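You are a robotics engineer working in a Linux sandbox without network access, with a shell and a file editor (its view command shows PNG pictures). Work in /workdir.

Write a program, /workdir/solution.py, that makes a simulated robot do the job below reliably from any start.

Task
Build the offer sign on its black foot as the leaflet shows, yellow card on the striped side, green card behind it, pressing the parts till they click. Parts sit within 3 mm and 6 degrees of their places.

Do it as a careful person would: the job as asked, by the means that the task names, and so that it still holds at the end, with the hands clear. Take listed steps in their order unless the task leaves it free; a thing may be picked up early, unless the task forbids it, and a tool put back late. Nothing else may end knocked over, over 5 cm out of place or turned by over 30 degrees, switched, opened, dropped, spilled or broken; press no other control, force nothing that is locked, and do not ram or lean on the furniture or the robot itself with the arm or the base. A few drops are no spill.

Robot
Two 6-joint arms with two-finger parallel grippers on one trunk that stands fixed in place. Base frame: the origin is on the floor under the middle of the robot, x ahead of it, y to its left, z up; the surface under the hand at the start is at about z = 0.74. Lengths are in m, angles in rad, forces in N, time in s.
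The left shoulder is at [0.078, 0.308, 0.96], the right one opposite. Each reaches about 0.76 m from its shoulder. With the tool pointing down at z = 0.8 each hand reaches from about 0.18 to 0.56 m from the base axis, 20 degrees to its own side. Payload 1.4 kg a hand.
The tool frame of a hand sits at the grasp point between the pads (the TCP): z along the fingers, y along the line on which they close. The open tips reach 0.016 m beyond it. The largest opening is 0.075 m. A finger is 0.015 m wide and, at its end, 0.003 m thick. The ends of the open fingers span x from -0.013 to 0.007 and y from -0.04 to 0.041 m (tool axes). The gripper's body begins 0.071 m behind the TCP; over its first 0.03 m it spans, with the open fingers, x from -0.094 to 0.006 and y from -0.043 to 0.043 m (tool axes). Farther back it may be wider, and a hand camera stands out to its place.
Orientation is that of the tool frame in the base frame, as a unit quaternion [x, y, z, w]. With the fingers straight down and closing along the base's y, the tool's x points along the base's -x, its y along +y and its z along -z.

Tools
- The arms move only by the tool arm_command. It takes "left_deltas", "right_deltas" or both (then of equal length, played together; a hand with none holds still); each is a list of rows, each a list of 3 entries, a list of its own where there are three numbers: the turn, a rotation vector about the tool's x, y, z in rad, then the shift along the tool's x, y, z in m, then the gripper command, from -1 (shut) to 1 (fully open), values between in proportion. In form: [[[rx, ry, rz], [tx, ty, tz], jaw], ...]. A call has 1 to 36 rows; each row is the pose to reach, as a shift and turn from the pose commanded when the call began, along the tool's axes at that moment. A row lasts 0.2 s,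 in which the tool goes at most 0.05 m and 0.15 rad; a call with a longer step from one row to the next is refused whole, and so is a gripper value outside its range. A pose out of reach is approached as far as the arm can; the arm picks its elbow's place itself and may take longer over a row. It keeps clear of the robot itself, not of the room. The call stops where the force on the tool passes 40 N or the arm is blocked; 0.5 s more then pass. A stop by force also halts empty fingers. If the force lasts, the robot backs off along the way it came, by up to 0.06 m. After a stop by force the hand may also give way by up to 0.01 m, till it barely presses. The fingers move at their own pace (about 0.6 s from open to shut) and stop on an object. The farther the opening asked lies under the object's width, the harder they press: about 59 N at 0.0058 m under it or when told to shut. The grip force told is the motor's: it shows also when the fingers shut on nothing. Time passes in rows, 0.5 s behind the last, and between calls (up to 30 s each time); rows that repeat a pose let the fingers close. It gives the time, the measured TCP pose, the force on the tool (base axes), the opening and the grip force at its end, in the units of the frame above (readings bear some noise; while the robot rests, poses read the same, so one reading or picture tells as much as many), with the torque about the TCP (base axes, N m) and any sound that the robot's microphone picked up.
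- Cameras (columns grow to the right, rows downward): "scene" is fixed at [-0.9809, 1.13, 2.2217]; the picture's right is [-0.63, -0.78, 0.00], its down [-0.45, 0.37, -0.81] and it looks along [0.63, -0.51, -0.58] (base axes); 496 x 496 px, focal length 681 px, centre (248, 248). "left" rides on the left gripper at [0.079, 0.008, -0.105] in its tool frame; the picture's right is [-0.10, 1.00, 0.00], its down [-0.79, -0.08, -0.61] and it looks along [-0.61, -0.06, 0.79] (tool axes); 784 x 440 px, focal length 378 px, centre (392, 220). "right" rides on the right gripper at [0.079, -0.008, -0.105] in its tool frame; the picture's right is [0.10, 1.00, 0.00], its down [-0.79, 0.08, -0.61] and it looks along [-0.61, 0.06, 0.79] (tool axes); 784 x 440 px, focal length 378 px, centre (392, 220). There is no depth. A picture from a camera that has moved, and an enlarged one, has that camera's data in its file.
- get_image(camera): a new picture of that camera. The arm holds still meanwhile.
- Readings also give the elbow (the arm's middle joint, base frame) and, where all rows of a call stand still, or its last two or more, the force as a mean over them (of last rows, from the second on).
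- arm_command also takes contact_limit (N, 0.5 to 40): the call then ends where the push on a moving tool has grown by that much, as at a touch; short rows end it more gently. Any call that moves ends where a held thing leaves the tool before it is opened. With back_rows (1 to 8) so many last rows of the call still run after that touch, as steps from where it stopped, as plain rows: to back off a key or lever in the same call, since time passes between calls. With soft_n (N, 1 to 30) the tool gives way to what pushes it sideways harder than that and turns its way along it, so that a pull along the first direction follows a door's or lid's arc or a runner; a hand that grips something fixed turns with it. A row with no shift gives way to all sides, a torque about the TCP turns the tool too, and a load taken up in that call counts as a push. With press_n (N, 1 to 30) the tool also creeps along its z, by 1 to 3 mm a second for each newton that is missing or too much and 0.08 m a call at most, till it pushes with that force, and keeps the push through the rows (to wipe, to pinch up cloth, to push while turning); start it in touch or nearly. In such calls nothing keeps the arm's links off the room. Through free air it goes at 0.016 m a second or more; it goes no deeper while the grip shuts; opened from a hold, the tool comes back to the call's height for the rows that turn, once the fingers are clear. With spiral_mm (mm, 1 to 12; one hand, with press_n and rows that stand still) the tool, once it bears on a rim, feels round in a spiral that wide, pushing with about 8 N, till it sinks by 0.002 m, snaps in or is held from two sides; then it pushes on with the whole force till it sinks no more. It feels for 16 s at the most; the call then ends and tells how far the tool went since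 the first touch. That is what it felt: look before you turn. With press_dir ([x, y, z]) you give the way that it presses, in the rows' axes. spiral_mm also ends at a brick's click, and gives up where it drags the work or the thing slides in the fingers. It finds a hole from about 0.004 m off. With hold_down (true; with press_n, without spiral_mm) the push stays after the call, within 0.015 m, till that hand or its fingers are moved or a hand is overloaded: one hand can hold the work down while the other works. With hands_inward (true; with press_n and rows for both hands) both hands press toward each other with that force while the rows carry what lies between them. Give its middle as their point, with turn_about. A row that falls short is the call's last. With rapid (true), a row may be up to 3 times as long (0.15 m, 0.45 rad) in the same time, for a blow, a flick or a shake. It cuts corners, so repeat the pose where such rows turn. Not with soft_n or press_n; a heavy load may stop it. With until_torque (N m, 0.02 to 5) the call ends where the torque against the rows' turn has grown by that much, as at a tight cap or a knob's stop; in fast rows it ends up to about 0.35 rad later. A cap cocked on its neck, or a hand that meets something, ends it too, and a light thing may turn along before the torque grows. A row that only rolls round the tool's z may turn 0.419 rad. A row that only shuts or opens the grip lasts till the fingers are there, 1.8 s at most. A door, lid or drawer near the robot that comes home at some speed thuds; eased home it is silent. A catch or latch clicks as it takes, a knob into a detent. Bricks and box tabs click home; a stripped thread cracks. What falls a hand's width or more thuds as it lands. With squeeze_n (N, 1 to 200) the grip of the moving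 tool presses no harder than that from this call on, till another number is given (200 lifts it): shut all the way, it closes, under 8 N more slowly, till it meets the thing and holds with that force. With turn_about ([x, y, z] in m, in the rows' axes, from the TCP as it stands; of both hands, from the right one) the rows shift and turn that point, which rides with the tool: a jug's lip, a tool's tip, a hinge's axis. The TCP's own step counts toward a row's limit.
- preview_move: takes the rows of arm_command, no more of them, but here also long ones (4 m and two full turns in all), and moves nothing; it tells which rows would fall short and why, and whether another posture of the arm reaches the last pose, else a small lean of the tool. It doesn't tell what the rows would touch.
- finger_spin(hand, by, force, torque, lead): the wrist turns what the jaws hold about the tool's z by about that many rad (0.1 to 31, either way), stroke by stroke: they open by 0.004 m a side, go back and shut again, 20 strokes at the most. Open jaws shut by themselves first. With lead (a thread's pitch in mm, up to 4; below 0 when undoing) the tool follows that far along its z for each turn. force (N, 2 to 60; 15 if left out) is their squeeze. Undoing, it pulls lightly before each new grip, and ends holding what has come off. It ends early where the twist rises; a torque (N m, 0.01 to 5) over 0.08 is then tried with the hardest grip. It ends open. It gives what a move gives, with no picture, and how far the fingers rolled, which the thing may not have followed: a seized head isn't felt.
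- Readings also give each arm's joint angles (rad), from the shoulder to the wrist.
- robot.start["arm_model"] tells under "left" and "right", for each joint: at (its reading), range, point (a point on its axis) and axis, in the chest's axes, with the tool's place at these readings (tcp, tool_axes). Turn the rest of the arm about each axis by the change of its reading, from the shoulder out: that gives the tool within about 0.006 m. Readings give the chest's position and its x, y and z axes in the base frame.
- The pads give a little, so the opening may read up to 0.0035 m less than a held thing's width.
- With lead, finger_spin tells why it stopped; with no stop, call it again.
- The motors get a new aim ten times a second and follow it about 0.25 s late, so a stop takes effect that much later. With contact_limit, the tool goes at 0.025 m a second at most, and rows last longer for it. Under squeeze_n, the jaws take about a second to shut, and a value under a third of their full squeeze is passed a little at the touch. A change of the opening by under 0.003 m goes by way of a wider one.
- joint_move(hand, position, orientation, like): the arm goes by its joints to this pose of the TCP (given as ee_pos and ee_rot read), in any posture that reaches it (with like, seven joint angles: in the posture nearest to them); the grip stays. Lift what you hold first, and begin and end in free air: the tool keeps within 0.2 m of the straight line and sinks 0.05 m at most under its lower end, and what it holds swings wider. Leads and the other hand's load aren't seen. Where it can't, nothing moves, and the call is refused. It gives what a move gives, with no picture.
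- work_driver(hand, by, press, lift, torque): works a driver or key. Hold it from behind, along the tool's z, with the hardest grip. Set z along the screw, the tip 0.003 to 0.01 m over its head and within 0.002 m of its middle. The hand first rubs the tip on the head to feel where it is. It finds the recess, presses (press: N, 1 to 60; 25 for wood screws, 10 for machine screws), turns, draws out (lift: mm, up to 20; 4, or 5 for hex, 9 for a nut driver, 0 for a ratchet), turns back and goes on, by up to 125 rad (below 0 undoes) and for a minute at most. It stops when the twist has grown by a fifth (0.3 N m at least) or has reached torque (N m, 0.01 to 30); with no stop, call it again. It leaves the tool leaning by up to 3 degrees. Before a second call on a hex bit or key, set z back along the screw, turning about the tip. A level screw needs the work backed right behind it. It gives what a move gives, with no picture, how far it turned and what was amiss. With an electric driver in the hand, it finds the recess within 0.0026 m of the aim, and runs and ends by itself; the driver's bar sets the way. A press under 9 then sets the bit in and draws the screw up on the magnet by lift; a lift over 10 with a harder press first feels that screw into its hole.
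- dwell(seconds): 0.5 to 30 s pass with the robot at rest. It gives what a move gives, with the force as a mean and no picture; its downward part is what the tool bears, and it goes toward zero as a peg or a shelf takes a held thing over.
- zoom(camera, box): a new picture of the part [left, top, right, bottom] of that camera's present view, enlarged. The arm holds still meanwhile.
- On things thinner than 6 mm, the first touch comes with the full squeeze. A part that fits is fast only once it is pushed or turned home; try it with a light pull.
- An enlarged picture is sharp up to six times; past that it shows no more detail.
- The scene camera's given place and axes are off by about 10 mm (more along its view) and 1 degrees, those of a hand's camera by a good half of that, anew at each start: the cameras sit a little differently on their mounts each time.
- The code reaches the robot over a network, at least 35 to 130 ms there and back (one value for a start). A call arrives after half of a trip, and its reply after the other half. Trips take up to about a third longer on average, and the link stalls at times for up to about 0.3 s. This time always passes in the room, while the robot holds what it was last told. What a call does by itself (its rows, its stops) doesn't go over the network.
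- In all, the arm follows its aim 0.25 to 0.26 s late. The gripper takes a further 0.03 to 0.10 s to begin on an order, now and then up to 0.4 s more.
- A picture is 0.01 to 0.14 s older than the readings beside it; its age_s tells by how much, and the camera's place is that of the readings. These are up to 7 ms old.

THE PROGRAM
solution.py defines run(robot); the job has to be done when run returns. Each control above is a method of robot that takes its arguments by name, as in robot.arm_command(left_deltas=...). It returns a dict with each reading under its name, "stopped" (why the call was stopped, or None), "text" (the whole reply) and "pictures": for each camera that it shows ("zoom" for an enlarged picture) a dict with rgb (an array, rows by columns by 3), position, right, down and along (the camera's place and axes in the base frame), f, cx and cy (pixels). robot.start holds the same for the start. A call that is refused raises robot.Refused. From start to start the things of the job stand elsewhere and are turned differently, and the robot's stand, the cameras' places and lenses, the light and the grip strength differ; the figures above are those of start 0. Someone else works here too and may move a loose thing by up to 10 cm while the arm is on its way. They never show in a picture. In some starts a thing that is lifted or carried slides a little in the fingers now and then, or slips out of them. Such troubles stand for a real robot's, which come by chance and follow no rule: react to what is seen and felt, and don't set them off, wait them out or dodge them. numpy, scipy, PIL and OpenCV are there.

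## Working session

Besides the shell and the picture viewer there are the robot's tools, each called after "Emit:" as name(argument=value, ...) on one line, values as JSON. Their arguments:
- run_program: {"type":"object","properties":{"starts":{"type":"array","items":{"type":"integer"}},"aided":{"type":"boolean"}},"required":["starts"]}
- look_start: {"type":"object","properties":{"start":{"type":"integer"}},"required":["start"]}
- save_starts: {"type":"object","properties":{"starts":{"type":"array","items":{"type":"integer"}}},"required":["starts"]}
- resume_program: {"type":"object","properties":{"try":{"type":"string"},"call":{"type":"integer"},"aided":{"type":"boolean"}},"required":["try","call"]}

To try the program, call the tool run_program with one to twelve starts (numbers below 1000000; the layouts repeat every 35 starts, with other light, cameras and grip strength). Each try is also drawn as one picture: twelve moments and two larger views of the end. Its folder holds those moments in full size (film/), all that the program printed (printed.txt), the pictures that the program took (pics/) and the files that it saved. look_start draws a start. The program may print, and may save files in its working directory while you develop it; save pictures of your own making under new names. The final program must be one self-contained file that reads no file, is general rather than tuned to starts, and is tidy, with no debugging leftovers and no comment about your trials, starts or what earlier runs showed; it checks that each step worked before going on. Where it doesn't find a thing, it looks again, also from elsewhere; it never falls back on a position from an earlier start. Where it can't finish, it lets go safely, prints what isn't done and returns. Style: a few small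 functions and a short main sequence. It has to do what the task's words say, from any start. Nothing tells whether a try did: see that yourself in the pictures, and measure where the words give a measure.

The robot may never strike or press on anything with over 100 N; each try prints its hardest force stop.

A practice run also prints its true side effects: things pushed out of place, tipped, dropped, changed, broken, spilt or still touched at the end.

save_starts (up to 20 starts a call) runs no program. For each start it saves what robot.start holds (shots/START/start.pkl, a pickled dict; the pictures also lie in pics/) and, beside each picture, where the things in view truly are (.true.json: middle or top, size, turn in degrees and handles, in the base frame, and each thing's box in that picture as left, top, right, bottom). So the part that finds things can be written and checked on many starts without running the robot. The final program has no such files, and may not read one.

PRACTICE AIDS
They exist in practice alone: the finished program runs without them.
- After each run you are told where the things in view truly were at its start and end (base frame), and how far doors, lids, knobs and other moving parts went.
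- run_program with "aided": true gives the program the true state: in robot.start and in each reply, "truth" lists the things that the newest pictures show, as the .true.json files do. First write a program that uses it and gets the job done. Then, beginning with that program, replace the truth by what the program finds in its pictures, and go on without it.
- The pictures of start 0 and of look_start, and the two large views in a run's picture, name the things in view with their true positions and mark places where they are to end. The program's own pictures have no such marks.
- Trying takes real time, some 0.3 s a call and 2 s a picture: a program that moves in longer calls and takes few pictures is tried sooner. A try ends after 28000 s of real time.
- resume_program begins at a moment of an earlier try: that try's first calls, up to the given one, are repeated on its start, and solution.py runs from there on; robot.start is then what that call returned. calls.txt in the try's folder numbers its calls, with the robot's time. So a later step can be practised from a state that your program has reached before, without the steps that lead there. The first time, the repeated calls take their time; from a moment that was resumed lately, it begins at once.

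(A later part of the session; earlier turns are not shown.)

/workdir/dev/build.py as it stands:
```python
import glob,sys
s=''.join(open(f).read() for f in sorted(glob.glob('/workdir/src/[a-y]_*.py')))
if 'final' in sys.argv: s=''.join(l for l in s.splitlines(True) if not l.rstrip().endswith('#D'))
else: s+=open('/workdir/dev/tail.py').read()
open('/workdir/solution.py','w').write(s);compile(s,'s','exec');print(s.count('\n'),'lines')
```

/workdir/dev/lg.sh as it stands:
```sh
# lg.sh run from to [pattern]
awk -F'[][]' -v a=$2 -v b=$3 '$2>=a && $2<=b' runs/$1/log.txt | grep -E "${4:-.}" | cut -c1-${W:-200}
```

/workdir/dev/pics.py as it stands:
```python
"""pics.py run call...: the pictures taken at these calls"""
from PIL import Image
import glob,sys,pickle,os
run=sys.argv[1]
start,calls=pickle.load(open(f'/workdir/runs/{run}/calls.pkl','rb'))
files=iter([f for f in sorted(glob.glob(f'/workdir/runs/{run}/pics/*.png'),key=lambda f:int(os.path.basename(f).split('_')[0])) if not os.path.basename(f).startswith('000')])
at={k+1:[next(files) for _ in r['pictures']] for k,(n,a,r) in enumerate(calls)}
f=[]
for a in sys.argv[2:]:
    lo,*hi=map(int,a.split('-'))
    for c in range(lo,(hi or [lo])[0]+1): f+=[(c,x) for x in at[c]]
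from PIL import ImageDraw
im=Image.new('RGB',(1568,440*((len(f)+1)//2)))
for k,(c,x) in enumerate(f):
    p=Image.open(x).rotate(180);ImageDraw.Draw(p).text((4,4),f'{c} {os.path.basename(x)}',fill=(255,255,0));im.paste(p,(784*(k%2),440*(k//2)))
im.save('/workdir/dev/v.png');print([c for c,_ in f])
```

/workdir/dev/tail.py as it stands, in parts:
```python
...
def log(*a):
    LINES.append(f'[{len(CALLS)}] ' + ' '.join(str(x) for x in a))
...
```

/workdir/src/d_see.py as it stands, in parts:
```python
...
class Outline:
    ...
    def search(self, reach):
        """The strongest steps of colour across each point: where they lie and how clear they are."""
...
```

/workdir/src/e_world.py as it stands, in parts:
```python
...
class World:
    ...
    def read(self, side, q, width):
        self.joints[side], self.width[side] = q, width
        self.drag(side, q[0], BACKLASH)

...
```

```bash
cd /workdir; cat /tmp/mkfall.txt | tail -30; pgrep -fa mkfall | head -3; python3 dev/sum.py runs/056_* | sed -E 's/ tree[0-9]+@[0-9]+//g; s/stopped in row [0-9]+ \((left|right) hand\): //g; s/; the commanded pose.*>/>/; s/^(056_start[0-9]+).*\| (green|yello)/\1 \2/; s/array\(//' | grep -v 'held thing left the tool>' | grep -v 'card dropped> *$' | cut -c1-190 | head -110
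```

```text
Not set: arrow, frame, green card, yellow card, rail, star (could not find the arrow).
053_start85 96 273
The sign is built.
053_start104 2 431
The sign is built.
053_start86 1 351
The sign is built.
053_start87 1 315
The sign is built.
053_start89 5 387
The sign is built.
053_start90 4 439
The sign is built.
053_start92 1 415
The sign is built.
053_start93 1 378
The sign is built.
053_start95 4 459
The sign is built.
053_start97 8 438
The sign is built.
053_start98 0 310
Not set: frame, green card, yellow card, rail, star (could not find the frame).
053_start88 70 432
Not set: yellow card, rail, star (no way to take hold of the yellow card).
054_start100 11 372
15176 xargs -P 2 -n 1 nice python3 dev/mkfall.py
056_start222 green@127 3.8r40 
   <142 NOTE drop green card [0.431 0.054 0.916]> 
   <158 NOTE drag 8.1 ('right', [[0.466, 0.05, 0.823], [0.395, -0.021, 0.823]], [ 0.74,  0.  , -0.67]))> 
   <178 TROUBLE green card no way to take hold of the green card> 
   <188 NOTE drag 7.9 ('right', [[0.466, 0.05, 0.823], [0.395, -0.021, 0.823]], [ 0.74,  0.  , -0.67]))> 
   <207 TROUBLE green card no way to take hold of the green card> 
   <217 NOTE drag 8.2 ('right', [[0.466, 0.05, 0.823], [0.395, -0.021, 0.823]], [ 0.74,  0.  , -0.67]))> 
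   <236 TROUBLE green card no way to take hold of the green card> 
   <246 NOTE drag 7.9 ('right', [[0.465, 0.05, 0.823], [0.395, -0.02, 0.823]], [ 0.74,  0.  , -0.67]))> 
   <265 TROUBLE green card no way to take hold of the green card> 
   <275 NOTE drag 7.8 ('right', [[0.466, 0.051, 0.823], [0.395, -0.02, 0.823]], [ 0.74,  0.  , -0.67]))> 
   <294 TROUBLE green card no way to take hold of the green card> 
   <304 NOTE drag 8.1 ('left', [[0.466, 0.046, 0.823], [0.398, 0.028, 0.823]], [ 0.74,  0.  , -0.67]))> 
   <325 TROUBLE green card no way to take hold of the green card> | 327 calls cpu 206
056_start223 green@164 2.2r15 
   <178 NOTE drop green card [ 0.399 -0.07   0.956]> 
   <192 NOTE drag 18.7 ('right', [[0.363, -0.135, 0.772], [0.391, -0.163, 0.772]], [ 0.,  0., -1.]))> 
   <212 TROUBLE green card no way to take hold of the green card> 
   <221 NOTE drag 18.8 ('right', [[0.365, -0.138, 0.772], [0.393, -0.166, 0.772]], [ 0.,  0., -1.]))> 
   <240 TROUBLE green card no way to take hold of the green card> 
   <249 NOTE drag 27.0 ('right', [[0.369, -0.141, 0.772], [0.404, -0.161, 0.772]], [ 0.,  0., -1.]))> 
   <269 TROUBLE green card no way to take hold of the green card> 
   <277 NOTE drag 28.3 ('right', [[0.373, -0.144, 0.771], [0.412, -0.154, 0.771]], [ 0.,  0., -1.]))> 
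   <297 TROUBLE green card no way to take hold of the green card> 
   <305 NOTE drag inf None> 
   <305 TROUBLE green card no way to take hold of the green card> 
   <316 NOTE drag 24.6 ('right', [[0.372, -0.142, 0.772], [0.41, -0.152, 0.772]], [ 0.,  0., -1.]))> 
   <336 TROUBLE green card no way to take hold of the green card> | 338 calls cpu 278
056_start224 green@173 4.2r25 ~green@177 
   <187 NOTE drop green card [0.434 0.101 1.053]> 
   <203 NOTE drag 7.4 ('right', [[0.421, 0.065, 0.786], [0.353, 0.083, 0.758]], [-0.,  0., -1.]))> ~green@206 | green@221 17.5r-117 
   <235 NOTE meeting 6.5 [0.395 0.184 1.061]> | green@237 2.4l50 x1 | yello@281 5.6l50 
   <296 NOTE drop yellow card [0.454 0.022 0.97 ]> 
   <298 TROUBLE yellow card dropped> | yello@311 11.8r30 
   <322 TROUBLE yellow card the fingers missed the yellow card> | yello@337 11.2r30 
   <352 NOTE meeting 6.4 [0.362 0.037 0.99 ]> | yello@354 2.8l55 
   <374 TROUBLE yellow card the frame is not seen where it should be> x1 | rail@407 1.4r25 x1 | star@437 5.4r45 x1 | 472 calls cpu 181
056_start225 green@161 1.9l25 ~green@165 
   <174 NOTE drop green card [0.373 0.227 0.958]> 
   <188 NOTE drag 11.1 ('left', [[0.349, 0.226, 0.786], [0.311, 0.236, 0.758]], [-0., -0., -1.]))> | green@206 13.9r-160 
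   <216 TROUBLE green card the right arm is up against something> | green@227 21.8l63 ~green@229 ~green@232 
   <242 the force on the tool passed its limit at 46 N (the readings are from after the stop)> 
   <244 TROUBLE green card the left arm was stopped: the force on the tool passed its limit at 46 N (the rea> ~green@253 
   <255 NOTE drag 13.4 ('left', [[0.339, 0.228, 0.782], [0.305, 0.208, 0.758]], [ 0.,  0., -1.]))> 
   <273 TROUBLE green card no way to take hold of the green card> 
   <281 NOTE drag 9.2 ('left', [[0.303, 0.221, 0.757], [0.285, 0.154, 0.758]], [ 0.,  0., -1.]))> | green@299 18.4l-107 
   <336 NOTE meeting 6.8 [ 0.338 -0.151  0.908]> | green@339 2.9r55 x1 | yello@383 4.2l30 
   <398 NOTE drop yellow card [0.444 0.213 0.978]> 
   <400 TROUBLE yellow card dropped> | yello@413 10.8l-160 
   <417 TROUBLE yellow card the yellow card is not where it was> 
   <429 NOTE drag 23.8 ('left', [[0.406, 0.237, 0.781], [0.31, 0.211, 0.758]], [ 0.,  0., -1.]))> 
   <447 TROUBLE yellow card no way to take hold of the yellow card> 
   <455 NOTE drag 17.3 ('left', [[0.355, 0.209, 0.781], [0.284, 0.139, 0.758]], [ 0.,  0., -1.]))> 
   <473 TROUBLE yellow card no way to take hold of the yellow card> 
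   <483 NOTE drag 10.9 ('left', [[0.347, 0.173, 0.786], [0.319, 0.144, 0.786]], [ 0.37, -0.64, -0.67]))> | yello@501 16.7r10 
   <510 TROUBLE yellow card the right arm is up against something> 
   <522 NOTE drag 13.4 ('left', [[0.336, 0.151, 0.786], [0.316, 0.185, 0.758]], [ 0.,  0., -1.]))> | yello@540 16.6l63 ~yello@543 
   <553 TROUBLE yellow card the yellow card is not where it was> 
   <570 NOTE drag 11.9 ('left', [[0.302, 0.159, 0.758], [0.284, 0.226, 0.758]], [ 0.,  0., -1.]))> | yello@589 18.7r-160 
   <603 NOTE meeting 7.7 [0.393 0.087 1.097]> | yello@605 1.3l30 x1 | rail@642 1.1l30 x1 | star@676 4.3l35 x1 | 712 calls cpu 454
056_start226 green@150 2.3l30 
   <166 NOTE drop green card [0.376 0.141 0.982]> 
   <168 TROUBLE green card dropped> ~green@180 | green@182 8.7l130 
   <186 TROUBLE green card the green card is not where it was> ~green@198 | green@200 8.1l-50 
   <204 TROUBLE green card the green card is not where it was> ~green@217 | green@219 9.0l110 
   <223 TROUBLE green card the green card is not where it was> ~green@235 | green@237 9.9l130 
   <241 TROUBLE green card the green card is not where it was> ~green@253 | green@255 8.7l-70 
   <259 TROUBLE green card the green card is not where it was> ~green@271 | green@273 8.8l150 
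   <278 TROUBLE green card the green card is not where it was> | 280 calls cpu 210
056_start227 green@158 1.4l25 
   <173 NOTE drop green card [0.436 0.05  0.872]> 
   <175 TROUBLE green card dropped> | green@190 10.8l40 ~green@193 x1 | yello@231 4.3l45 
   <249 NOTE drop yellow card [0.381 0.005 0.978]> 
   <264 NOTE drag inf None> | yello@264 42.1l30 
   <265 TROUBLE yellow card no free way for the left arm> 
   <276 NOTE drag inf None> | yello@276 43.5l30 
   <277 TROUBLE yellow card no free way for the left arm> ~yello@286 | yello@288 12.8r-100 
   <290 None ["right hand out of reach, approached as far as the arm can: row 26 (row 26: the arm would meet the robot's body; short by 0.006 m and 0.0 r> 
   <292 TROUBLE yellow card the right arm was stopped: out of reach> ~yello@302 
   <304 NOTE drag inf None> 
   <304 TROUBLE yellow card no way to take hold of the yellow card> 
   <314 NOTE drag inf None> | yello@314 42.1l30 
   <315 TROUBLE yellow card no free way for the left arm> ~yello@324 | yello@326 12.1r-100 
   <328 None ["right hand out of reach, approached as far as the arm can: row 26 (row 26: the arm would meet the robot's body; short by 0.003 m and 0.0 r> 
   <330 TROUBLE yellow card the right arm was stopped: out of reach> | 333 calls cpu 287
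056_start228 green@166 3.2r40 
   <181 NOTE drop green card [ 0.527 -0.158  0.951]> 
   <201 NOTE drag 16.5 ('right', [[0.543, -0.192, 0.775], [0.482, -0.227, 0.775]], [ 0.37, -0.64, -0.67]))> ~green@204 | green@220 5.7l100 ~green@224 
   <224 TROUBLE green card the green card is not where it was> ~green@236 | green@238 5.7l100 
   <242 TROUBLE green card the green card is not where it was> ~green@254 
   <256 NOTE drag 12.1 ('right', [[0.485, -0.161, 0.778], [0.485, -0.061, 0.758]], [-0.,  0., -1.]))> | green@277 6.7l-80 
   <282 TROUBLE green card the green card is not where it was> ~green@294 | green@296 6.0l-90 
   <300 TROUBLE green card the green card is not where it was> ~green@310 
   <312 NOTE drag 12.2 ('right', [[0.485, -0.158, 0.78], [0.485, -0.058, 0.758]], [-0.,  0., -1.]))> 
   <342 TROUBLE green card no way to take hold of the green card> 
   <354 NOTE drag 12.0 ('right', [[0.485, -0.16, 0.779], [0.485, -0.06, 0.758]], [-0.,  0., -1.]))> | green@373 7.4l120 ~green@377 
   <377 TROUBLE green card the green card is not where it was> 
   <378 None ["left hand out of reach, approached as far as the arm can: row 5 (row 5: the arm would meet the robot's body; short by 0.005 m and 0.0 rad)> | 382 calls cpu 331
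056_start229 green@147 1.6r30 
   <166 NOTE drop green card [0.398 0.082 0.872]> 
   <180 NOTE drag 7.1 ('left', [[0.424, 0.081, 0.782], [0.328, 0.055, 0.758]], [-0., -0., -1.]))> | green@198 15.9l0 
   <217 TROUBLE green card the left arm is up against something> 
   <228 NOTE drag 4.6 ('left', [[0.402, 0.07, 0.79], [0.352, 0.02, 0.758]], [ 0., -0., -1.]))> | green@247 14.0l20 
   <255 TROUBLE green card the left arm is up against something> 
   <267 NOTE drag 6.6 ('left', [[0.389, 0.052, 0.783], [0.354, -0.009, 0.758]], [-0., -0., -1.]))> | green@286 16.9l-20 
   <293 TROUBLE green card the left arm is up against something> 
   <305 NOTE drag 4.8 ('left', [[0.388, 0.029, 0.787], [0.353, 0.009, 0.758]], [-0., -0., -1.]))> ~green@308 | green@324 12.6l-180 
   <332 TROUBLE green card the left arm is up against something> 
   <344 NOTE drag 4.5 ('left', [[0.385, 0.027, 0.786], [0.35, 0.007, 0.758]], [ 0., -0., -1.]))> ~green@347 | green@363 17.2l-160 
   <378 NOTE meeting 5.4 [ 0.394 -0.094  0.914]> | green@380 1.3r35 x1 | yello@421 4.4r40 ~yello@425 
```

```bash
cd /workdir && python3 - <<'E'
from PIL import Image
ims=[]
for r in (222,223,226,227,228,229):
    im=Image.open(f'runs/056_start{r}/film.png').crop((120,600,520,1000));ims.append(im)
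W=Image.new('RGB',(1200,800))
for k,im in enumerate(ims):W.paste(im,(k%3*400,k//3*400))
W.save('pics/cardfails2.png')
E
```

```text
(no output)
```

View /workdir/pics/cardfails2.png

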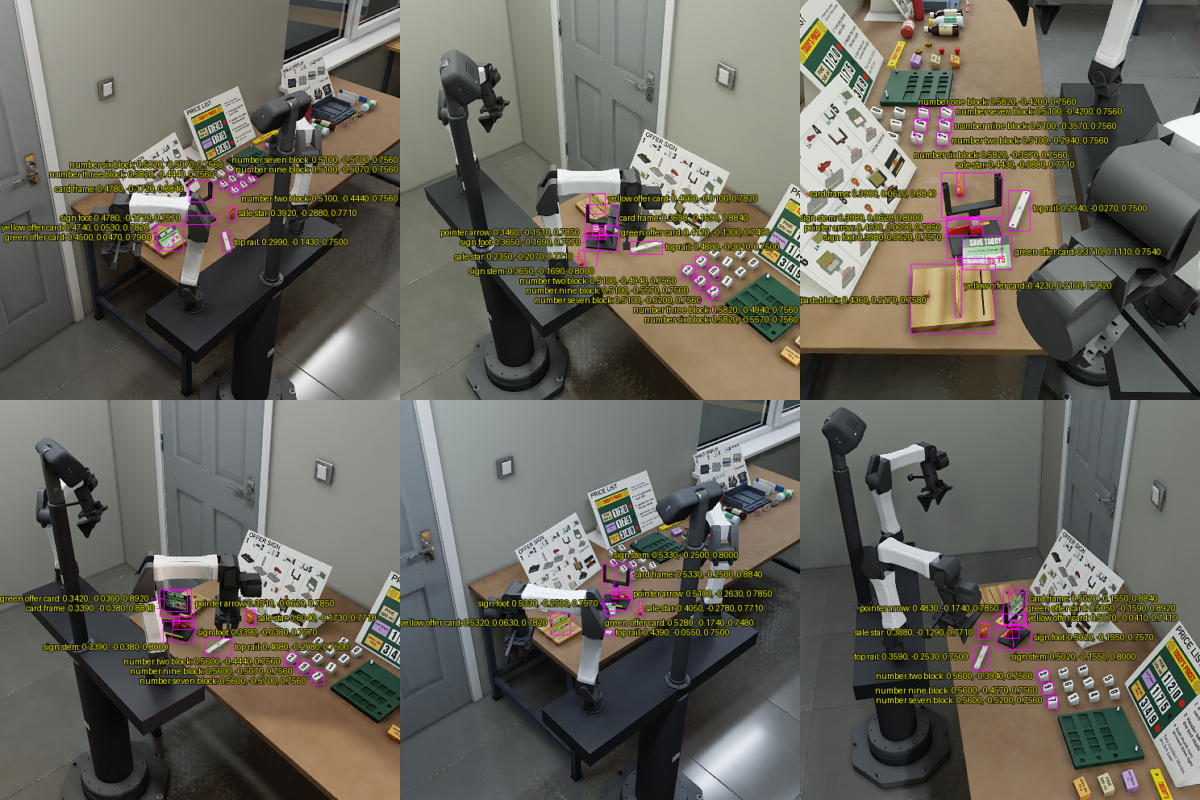

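```bash
cd /workdir && python3 dev/build.py final && grep -c -E "log\(|show\(|#D|LAST" solution.py; cp solution.py dev/old/solution_final_057.py
```

```text
1937 lines
5
```

Emit:
run_program(starts=[230,231])

```text
start 230: the program ran to its end; ended at 647 s after 376 calls; force stops 0; side effects: none; picture: runs/057_start230/film.png
truly, at the start (base frame, m): sign foot middle [0.575, -0.003, 0.757], turned -86.0 degrees; pointer arrow middle [0.352, 0.075, 0.751], turned 73.0 degrees; green offer card middle [0.459, 0.153, 0.782], turned -82.0 degrees; yellow offer card middle [0.503, 0.159, 0.782], turned -82.0 degrees; sign stem middle [0.465, -0.103, 0.784], turned -101.0 degrees; card frame middle [0.566, 0.168, 0.817], turned -82.0 degrees; top rail middle [0.377, -0.055, 0.75], turned 104.0 degrees; sale star middle [0.48, -0.024, 0.771], turned -177.0 degrees; parts block middle [0.517, 0.161, 0.758], turned -82.0 degrees
truly, at the end (base frame, m): sign foot middle [0.405, -0.22, 0.757], turned -61.0 degrees; pointer arrow middle [0.417, -0.243, 0.785], turned -62.0 degrees; green offer card middle [0.409, -0.218, 0.892], turned -61.0 degrees; yellow offer card middle [0.402, -0.222, 0.892], turned -61.0 degrees; sign stem middle [0.405, -0.22, 0.8], turned -62.0 degrees; card frame middle [0.405, -0.22, 0.884], turned -61.0 degrees; top rail middle [0.405, -0.22, 0.94], turned 119.0 degrees; sale star middle [0.405, -0.22, 0.973], turned 119.0 degrees
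The sign is built.

start 231: the program ran to its end; ended at 837 s after 435 calls; force stops 1, the hardest at 40 N; side effects: none; picture: runs/057_start231/film.png
truly, at the start (base frame, m): sign foot middle [0.553, 0.034, 0.757], turned -114.0 degrees; pointer arrow middle [0.281, 0.258, 0.751], turned 51.0 degrees; green offer card middle [0.481, 0.226, 0.782], turned -90.0 degrees; yellow offer card middle [0.526, 0.225, 0.782], turned -90.0 degrees; sign stem middle [0.396, 0.013, 0.784], turned -66.0 degrees; card frame middle [0.59, 0.225, 0.817], turned -90.0 degrees; top rail middle [0.41, -0.172, 0.75], turned 26.0 degrees; sale star middle [0.394, 0.098, 0.771], turned 27.0 degrees; number two block middle [0.56, -0.294, 0.756], turned -85.0 degrees; number nine block middle [0.56, -0.357, 0.756], turned -94.0 degrees; number three block middle [0.632, -0.294, 0.756], turned -91.0 degrees; number seven block middle [0.56, -0.42, 0.756], turned -99.0 degrees
truly, at the end (base frame, m): sign foot middle [0.305, -0.047, 0.757], turned -90.0 degrees; pointer arrow middle [0.305, -0.073, 0.785], turned -90.0 degrees; green offer card middle [0.309, -0.047, 0.892], turned -91.0 degrees; yellow offer card middle [0.301, -0.047, 0.892], turned -90.0 degrees; sign stem middle [0.305, -0.047, 0.8], turned 0.0 degrees; card frame middle [0.305, -0.047, 0.884], turned -90.0 degrees; top rail middle [0.305, -0.047, 0.94], turned 89.0 degrees; sale star middle [0.305, -0.047, 0.973], turned 89.0 degrees; number seven block middle [0.56, -0.42, 0.756], turned -99.0 degrees; number nine block middle [0.56, -0.357, 0.756], turned -94.0 degrees; number two block middle [0.56, -0.294, 0.756], turned -85.0 degrees
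The sign is built.
```

```bash
cd /workdir && grep -n "log(" solution.py | grep -v np.log; ls runs/057_start231; grep -n -i -E 'joint_move|stop|force' runs/057_start231/calls.txt | cut -c1-200 | head; sed -n 1,5p runs/057_start231/calls.txt | cut -c1-200; python3 dev/build.py
```

```text
917:# Bounds on log(red/green), log(green/blue) and log(green), all against the table's.
calls.txt
film
film.png
pics
printed.txt
solution.py
167:167 321.3 s joint_move
168:168 322.1 s joint_move
215:215 432.6 s joint_move
216:216 433.3 s joint_move
257:257 532.5 s joint_move
258:258 533.3 s joint_move
1 2.1 s arm_command
2 2.2 s get_image
3 3.9 s zoom
4 6.2 s zoom
5 9.0 s zoom
1995 lines
```

Emit:
run_program(starts=[231])

```text
start 231: the program ran to its end; ended at 611 s after 331 calls; force stops 0; side effects: none; picture: runs/058_start231/film.png
truly, at the start (base frame, m): sign foot middle [0.553, 0.034, 0.757], turned -114.0 degrees; pointer arrow middle [0.281, 0.258, 0.751], turned 51.0 degrees; green offer card middle [0.481, 0.226, 0.782], turned -90.0 degrees; yellow offer card middle [0.526, 0.225, 0.782], turned -90.0 degrees; sign stem middle [0.396, 0.013, 0.784], turned -66.0 degrees; card frame middle [0.59, 0.225, 0.817], turned -90.0 degrees; top rail middle [0.41, -0.172, 0.75], turned 26.0 degrees; sale star middle [0.394, 0.098, 0.771], turned 27.0 degrees; number two block middle [0.56, -0.294, 0.756], turned -85.0 degrees; number nine block middle [0.56, -0.357, 0.756], turned -94.0 degrees; number three block middle [0.632, -0.294, 0.756], turned -91.0 degrees; number seven block middle [0.56, -0.42, 0.756], turned -99.0 degrees
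truly, at the end (base frame, m): sign foot middle [0.319, -0.062, 0.757], turned -75.0 degrees; pointer arrow middle [0.326, -0.087, 0.785], turned -75.0 degrees; green offer card middle [0.324, -0.061, 0.892], turned -75.0 degrees; yellow offer card middle [0.315, -0.063, 0.892], turned -75.0 degrees; sign stem middle [0.319, -0.062, 0.8], turned 15.0 degrees; card frame middle [0.319, -0.062, 0.884], turned -75.0 degrees; top rail middle [0.319, -0.062, 0.94], turned 105.0 degrees; sale star middle [0.319, -0.062, 0.973], turned 105.0 degrees; number seven block middle [0.56, -0.42, 0.756], turned -99.0 degrees; number nine block middle [0.56, -0.357, 0.756], turned -94.0 degrees; number two block middle [0.56, -0.294, 0.756], turned -85.0 degrees
The sign is built.
```

```bash
cd /workdir && sed -n '150,172p;203,218p;245,260p' runs/057_start231/calls.txt | awk '{printf "%s:%s:%s ", $1,$2,substr($4,1,3)}'; echo; ls runs/057_start231/pics/*.png | wc -l; ls runs/057_start231/pics/*.png | xargs -n1 basename | sed -n '60,130p' | tr '\n' ' '; cat runs/057_start231/pics/$(ls runs/057_start231/pics | grep json | sed -n 80p); ls runs/057_start231/film
```

```text
150:297.0:arm 151:297.1:zoo 152:297.2:zoo 153:301.3:arm 154:302.7:arm 155:307.7:arm 156:307.8:zoo 157:309.9:arm 158:310.0:zoo 159:311.7:arm 160:312.5:arm 161:312.6:zoo 162:314.4:arm 163:316.1:arm 164:316.2:zoo 165:316.2:zoo 166:320.6:arm 167:321.3:joi 168:322.1:joi 169:323.6:arm 170:328.1:arm 171:331.3:arm 172:331.3:get 203:418.6:arm 204:418.7:zoo 205:420.1:arm 206:421.0:arm 207:421.1:zoo 208:421.9:arm 209:423.7:arm 210:425.2:arm 211:427.0:arm 212:427.1:zoo 213:427.2:zoo 214:431.8:arm 215:432.6:joi 216:433.3:joi 217:434.9:arm 218:438.1:arm 245:514.5:arm 246:514.5:get 247:520.6:arm 248:524.2:arm 249:524.3:zoo 250:526.4:arm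 251:526.5:zoo 252:527.9:arm 253:528.7:arm 254:528.7:zoo 255:530.6:arm 256:531.7:arm 257:532.5:joi 258:533.3:joi 259:534.8:arm 260:537.4:arm 
158
177_zoom.png 178_zoom.png 183_zoom.png 185_zoom.png 188_zoom.png 191_zoom.png 192_zoom.png 200_right.png 201_zoom.png 205_left.png 206_zoom.png 207_zoom.png 208_zoom.png 214_zoom.png 217_zoom.png 218_zoom.png 222_right.png 223_zoom.png 226_left.png 227_zoom.png 228_zoom.png 229_zoom.png 233_zoom.png 235_zoom.png 238_zoom.png 244_zoom.png 245_zoom.png 251_right.png 252_zoom.png 256_left.png 257_zoom.png 258_zoom.png 259_zoom.png 264_zoom.png 277_right.png 278_zoom.png 281_left.png 284_zoom.png 286_zoom.png 289_zoom.png 297_right.png 298_zoom.png 301_left.png 302_zoom.png 303_zoom.png 304_zoom.png 308_zoom.png 312_zoom.png 315_zoom.png 319_zoom.png 320_zoom.png 322_zoom.png 325_zoom.png 328_zoom.png 331_zoom.png 332_zoom.png 339_zoom.png 340_zoom.png 344_zoom.png 345_zoom.png 349_zoom.png 350_zoom.png 366_zoom.png 367_zoom.png 371_left.png 373_left.png 377_left.png 382_zoom.png 383_zoom.png 387_zoom.png 388_zoom.png {"position": [0.1713, 0.1648, 1.126], "right": [0.2693, 0.9629, 0.0186], "down": [0.6216, -0.1884, 0.7603], "along": [0.7356, -0.1931, -0.6493], "f": 1887.9, "cx": 417.0, "cy": 645.0, "age_s": 0.047}00_0s.png
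01_27s.png
02_82s.png
03_105s.png
04_140s.png
05_193s.png
06_270s.png
07_348s.png
08_452s.png
09_573s.png
10_708s.png
11_837s.png
```

View /workdir/runs/057_start231/film.png

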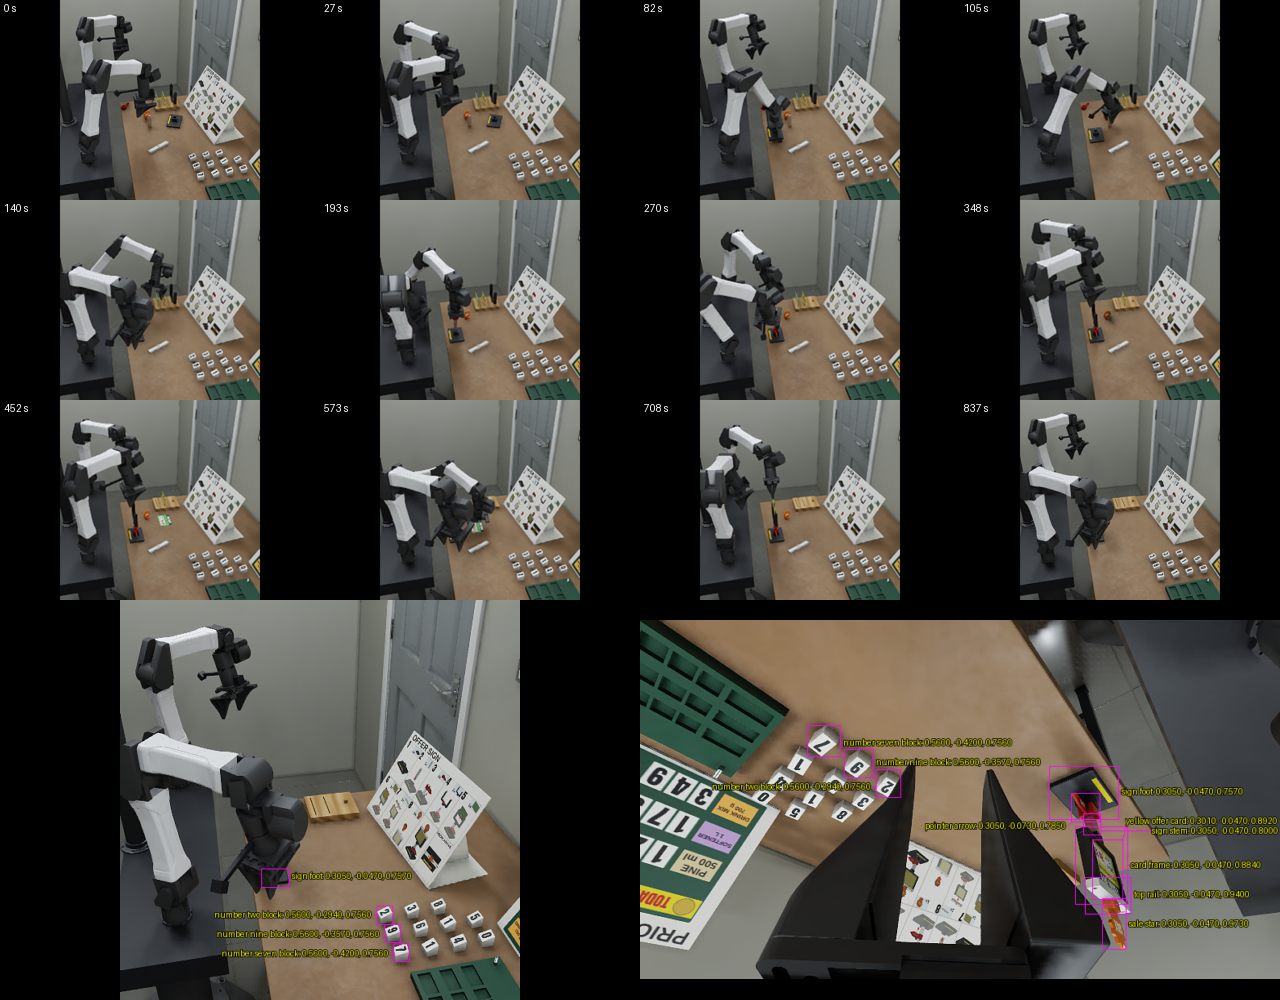

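```bash
cd /workdir && grep -c . /tmp/mkfall.txt; pgrep -fa mkfall | wc -l; W=150 sh dev/lg.sh 056_start226 168 187 'patch green|close green|STEP|fit.*green|TROUBLE|shifted' | head -30; python3 dev/pics.py 056_start226 171-186
```

```text
46
3
[168] TROUBLE green card dropped
[173]   patch green card 40 [0.318 0.095 0.769] (np.float64(0.65), 0.92)
[173]   patch green card 40 [0.349 0.114 0.778] (np.float64(0.63), 0.64)
[173]   patch green card 1 [0.399 0.063 0.855] None
[173]   patch green card 1 [0.38  0.209 0.746] None
[174]   close green card 40 (np.float64(0.72), 0.77)
[175]   close green card 40 (np.float64(0.72), 0.68)
[175]     fit r f1122 green card q0.74 sh0.68 n191 su1 e1.60
[180]     fit l f1170 green card q0.16 sh1.00 n359 su1 e1.59
[180]     fit r f1276 green card q0.71 sh0.67 n220 su33 e1.60
[180]     fit l f1170 green card q0.32 sh0.89 n309 su15 e1.59
[180]     fit r f1276 green card q0.73 sh0.67 n219 su1 e1.60
[180]   shifted green card
[182] STEP green card 8.7 left [-0.051  0.     0.031] 130
[185]     fit l f806 green card q0.06 sh0.28 n113 su5 e1.53
[186]     fit r f2260 green card q0.06 sh0.10 n40 su7 e1.73
[186] TROUBLE green card the green card is not where it was
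[171, 172, 173, 174, 175, 178, 179, 180, 185, 186]
```

View /workdir/dev/v.png

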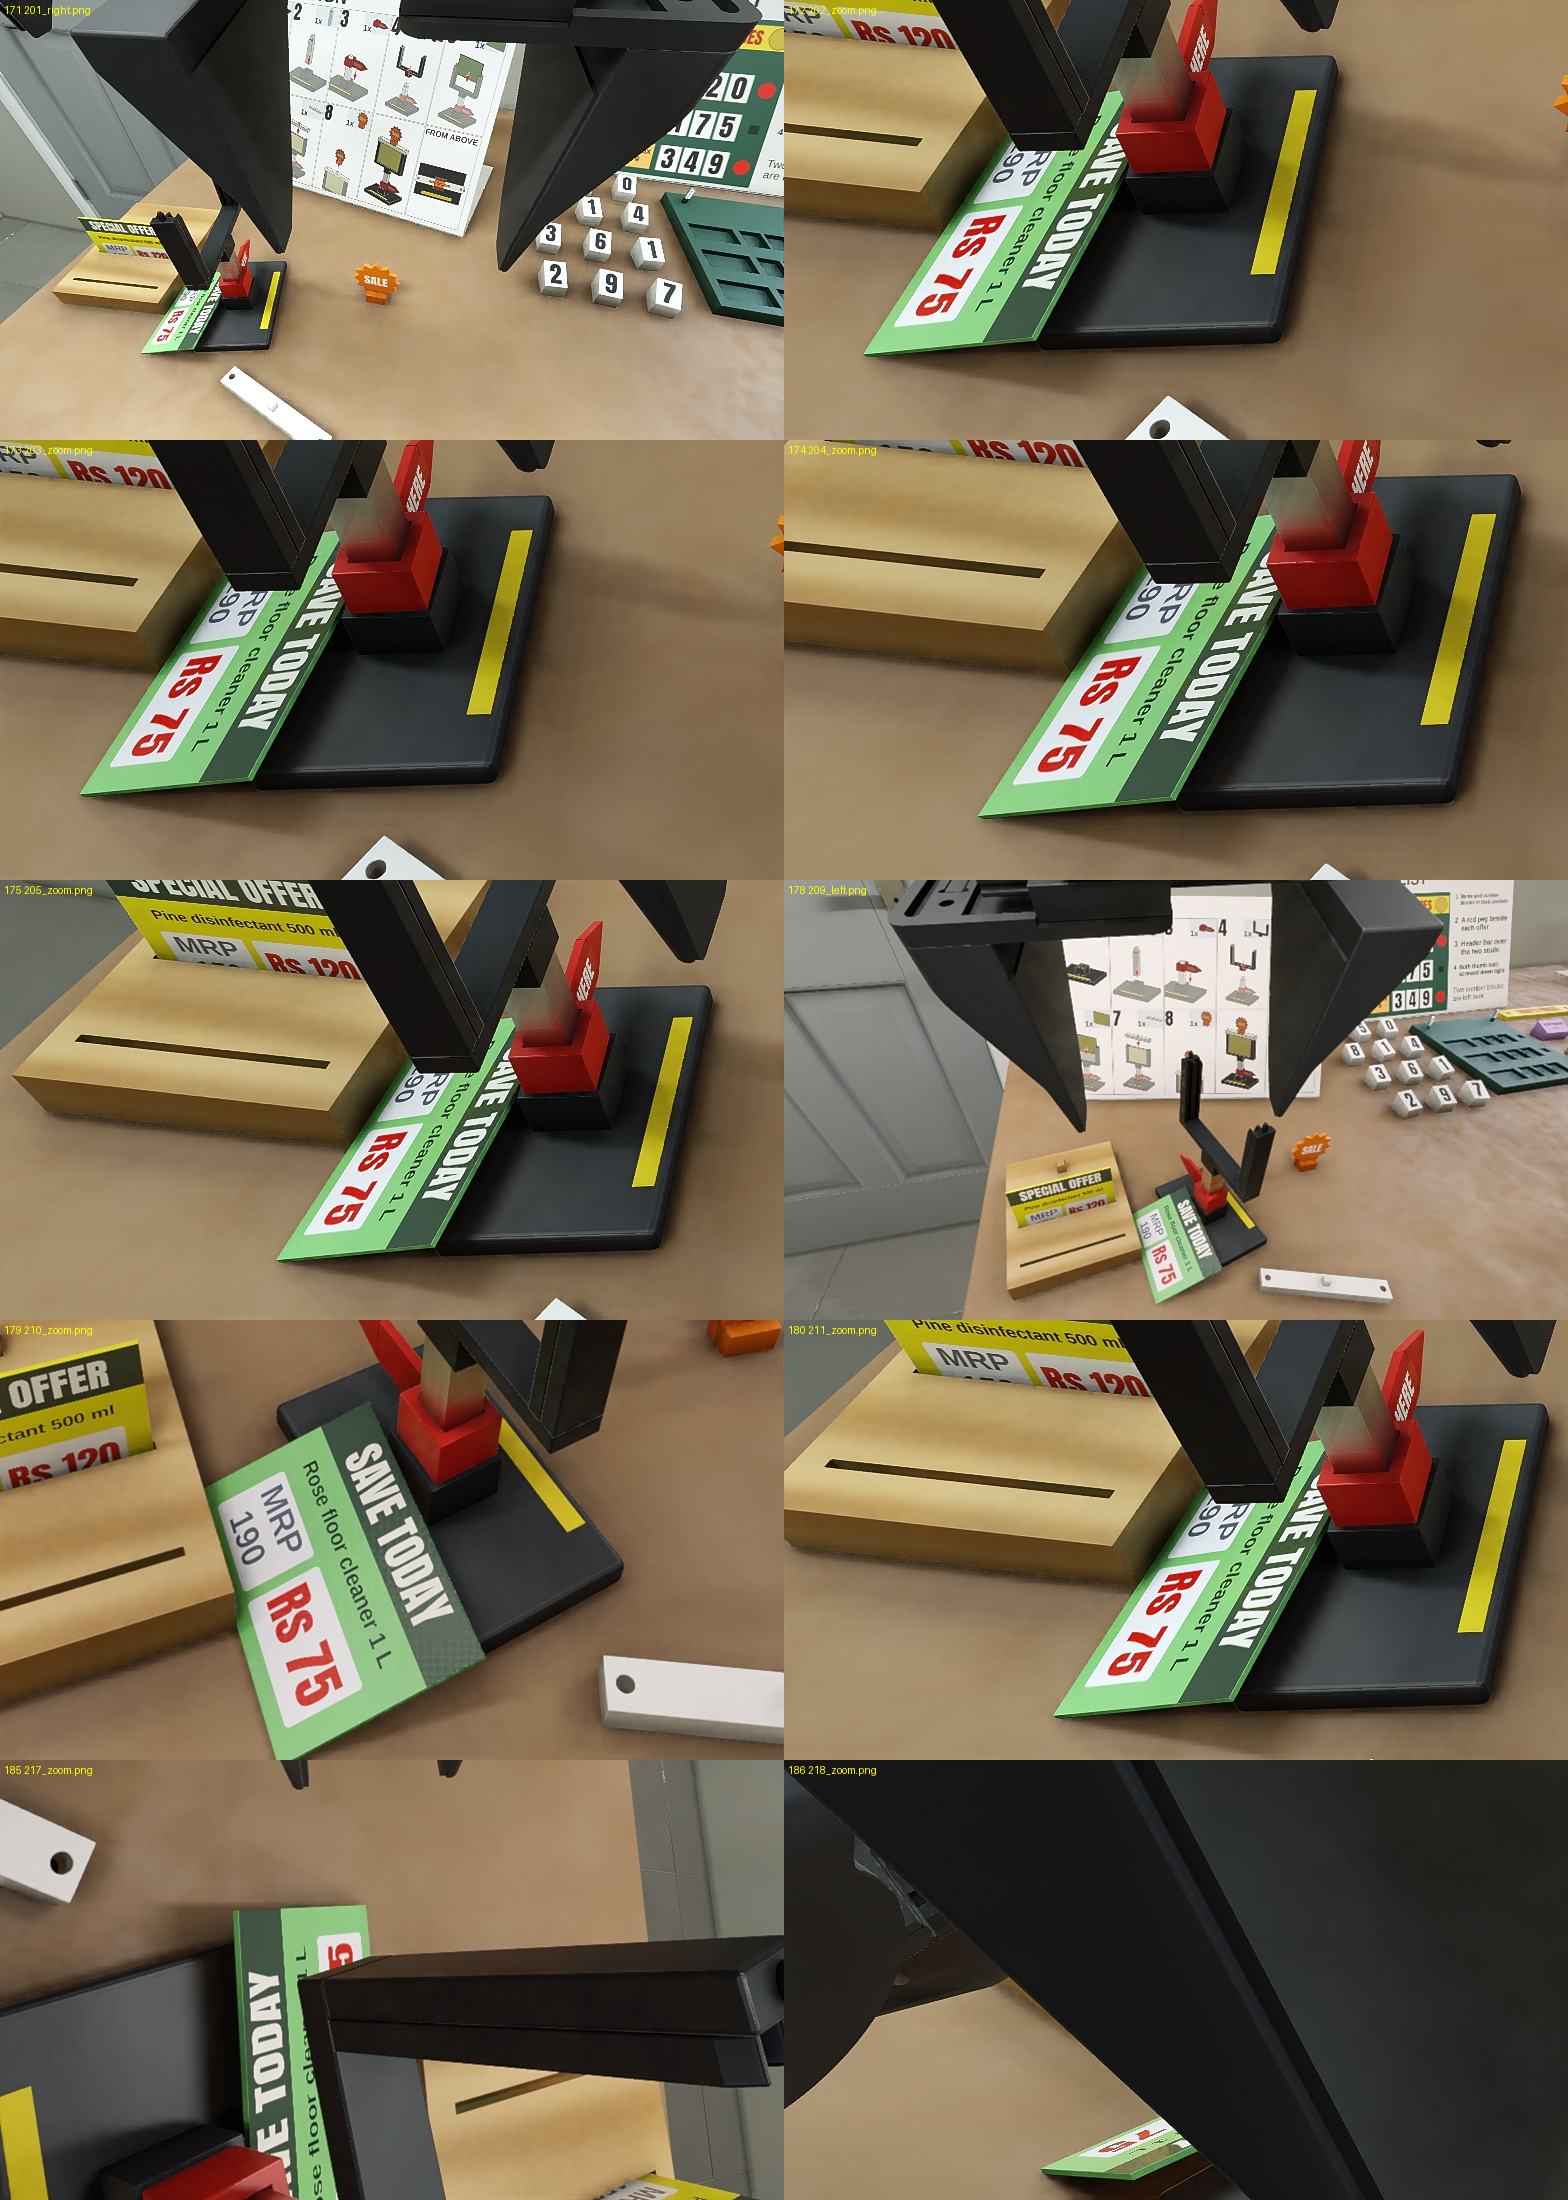

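```bash
cd /workdir && python3 - <<'E'
import glob,re,os
for d in sorted(glob.glob('runs/05[3-6]_*')):
    L=open(d+'/log.txt').read().split('\n');out=[]
    k=0
    while k<len(L):
        m=re.match(r'\[(\d+)\]   close (stem|arrow|frame|green card|yellow card|rail|star) ',L[k])
        if m and int(m[1])>15:
            name=m[2];j=k+1;fits=[]
            while j<len(L) and not re.search(r'STEP|NOTE|TROUBLE|  close '+name,L[j]):
                f=re.match(r'\[(\d+)\] +fit (\w) f(\d+) '+name+r' q([\d.]+) sh([\d.]+)',L[j])
                if f and int(f[3])>500:fits.append((int(f[1]),f[2],float(f[4]),float(f[5])))
                j+=1
            if fits and j<len(L) and '  close' not in L[j]:
                last=fits[-1][0];pair=[f for f in fits if f[0]==last][:2]
                nxt=next((re.sub(r'.*?(gripped|TROUBLE)( green card| yellow card| \w+)?',r'\1',l)[:30] for l in L[j:] if re.search('gripped|TROUBLE',l)),'')
                w=min(pair,key=lambda f:f[2] if f[3]>.5 else 9)
                out.append(f'{name[:3]} {w[2]:.2f}/{w[3]:.1f}{"+" if nxt.startswith("grip") else "-"}')
            k=j
        else:k+=1
    if out:print(os.path.basename(d)[-9:],' '.join(out[:9]))
E
python3 dev/sum.py runs/056_start229 | tail -14 | cut -c1-150; grep -n 'gripped\|STEP' runs/056_start225/log.txt | sed -n '9,14p'
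```

```text
_start104 arr 0.77/1.0+ sta 0.64/0.8+
3_start86 ste 0.64/1.0+
3_start87 rai 0.77/0.7+
3_start88 ste 0.73/0.8+ fra 0.49/0.9- fra 0.51/1.0-
3_start89 arr 0.73/1.0+ rai 0.66/0.6+ rai 0.78/0.9+
3_start90 ste 0.68/1.0- ste 0.69/1.0+ rai 0.77/1.0+ sta 0.69/1.0+
3_start92 arr 0.77/1.0+
3_start93 rai 0.62/1.0+
3_start95 ste 0.63/1.0+ ste 0.55/1.0- ste 0.73/0.9+ rai 0.76/1.0+
3_start97 ste 0.67/1.0+ fra 0.70/1.0+ sta 0.74/0.7+
_start100 yel 0.74/1.0- yel 0.69/1.0- yel 0.69/1.0- yel 0.68/1.0- yel 0.71/1.0- yel 0.72/1.0- yel 0.69/1.0- yel 0.69/1.0- yel 0.67/1.0-
_start101 yel 0.60/0.6- yel 0.69/1.0- yel 0.57/1.0+ yel 0.68/1.0+ yel 0.51/1.0+ yel 0.51/1.0+ yel 0.70/1.0+ yel 0.56/1.0+ yel 0.70/1.0+
_start102 yel 0.68/1.0+ yel 0.70/1.0+
_start103 rai 0.78/0.7+ arr 0.74/1.0+ gre 0.39/0.9+ gre 0.58/1.0+
_start120 arr 0.64/0.8+ gre 0.55/1.0+ gre 0.66/1.0+
4_start74 yel 0.69/1.0+ yel 0.75/0.9+
4_start77 yel 0.21/0.7- yel 0.73/0.6- yel 0.75/0.5- yel 0.74/0.5- yel 0.73/0.6- yel 0.15/1.0-
4_start83 yel 0.66/0.5- yel 0.42/0.7- yel 0.72/0.8- yel 0.54/0.9- yel 0.65/0.7- yel 0.65/0.7- yel 0.62/0.8- yel 0.58/0.8- yel 0.68/0.8-
4_start94 ste 0.76/0.9+ gre 0.64/0.9- gre 0.64/0.9- gre 0.65/0.9- gre 0.64/0.9- gre 0.64/0.9- gre 0.64/0.9-
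4_start96 sta 0.74/1.0+ gre 0.55/0.9- gre 0.67/1.0- gre 0.56/1.0- gre 0.67/1.0- gre 0.56/1.0- gre 0.64/1.0- gre 0.59/1.0+ gre 0.64/1.0+
4_start99 arr 0.77/0.8+ gre 0.55/1.0+ gre 0.55/1.0+ gre 0.55/1.0+ gre 0.53/1.0+ gre 0.53/1.0+ gre 0.78/1.0+ gre 0.32/1.0- gre 0.62/1.0-
_start215 ste 0.74/1.0+
_start216 ste 0.62/1.0+ rai 0.70/1.0+
_start217 arr 0.73/1.0+ yel 0.64/0.5+
_start218 ste 0.66/1.0+
_start222 gre 0.65/0.7- gre 0.65/0.7- gre 0.65/0.7- gre 0.66/0.7- gre 0.65/0.7- gre 0.66/0.7- gre 0.65/0.7- gre 0.66/0.7- gre 0.65/0.7-
_start223 gre 0.66/0.6- gre 0.64/1.0- gre 0.65/0.6- gre 0.63/1.0- gre 0.63/0.6- gre 0.64/1.0- gre 0.63/0.5- gre 0.64/1.0- gre 0.63/0.5-
_start224 gre 0.61/1.0+ gre 0.66/1.0+ yel 0.66/0.8+ yel 0.67/0.8+
_start225 gre 0.71/0.5- gre 0.67/1.0- gre 0.66/1.0- gre 0.70/1.0- gre 0.71/0.9- gre 0.69/0.9+ gre 0.72/0.9+ gre 0.67/0.9+ yel 0.16/1.0-
_start226 gre 0.16/1.0- gre 0.14/1.0- gre 0.16/1.0- gre 0.16/1.0- gre 0.15/1.0- gre 0.15/1.0-
_start227 gre 0.45/0.7+ yel 0.75/0.9- yel 0.75/0.9- yel 0.18/0.8- yel 0.39/0.8- yel 0.75/0.9- yel 0.16/0.8-
_start228 gre 0.59/0.6- gre 0.60/0.6- gre 0.14/1.0- gre 0.17/1.0- gre 0.60/0.6- gre 0.11/1.0- gre 0.16/1.0- gre 0.63/0.8- gre 0.17/1.0-
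_start229 gre 0.58/1.0- gre 0.65/1.0- gre 0.67/1.0- gre 0.67/1.0- gre 0.63/1.0- gre 0.67/1.0- gre 0.67/1.0- gre 0.67/1.0- gre 0.67/1.0+
   <436 NOTE drop yellow card [0.432 0.007 0.916]> 
   <438 TROUBLE yellow card dropped> 
   <450 NOTE drag inf None> 
   <450 TROUBLE yellow card no way to take hold of the yellow card> 
   <460 NOTE drag inf None> 
   <460 TROUBLE yellow card no way to take hold of the yellow card> 
   <470 NOTE drag inf None> 
   <470 TROUBLE yellow card no way to take hold of the yellow card> 
   <480 NOTE drag inf None> 
   <480 TROUBLE yellow card no way to take hold of the yellow card> ~yello@488 
   <490 NOTE drag inf None> 
   <490 TROUBLE yellow card no way to take hold of the yellow card> 
   <500 NOTE drag inf None> 
   <500 TROUBLE yellow card no way to take hold of the yellow card> | 500 calls cpu 339
404:[161] STEP green card 1.9 left [0.    0.    0.078] 25
418:[170] gripped green card 0.001
530:[206] STEP green card 13.9 right [0.043 0.013 0.036] -160
608:[227] STEP green card 21.8 left [ 0.038 -0.014  0.036] 63
888:[299] STEP green card 18.4 left [-0.041  0.016  0.036] -107
907:[310] gripped green card 0.0717
```

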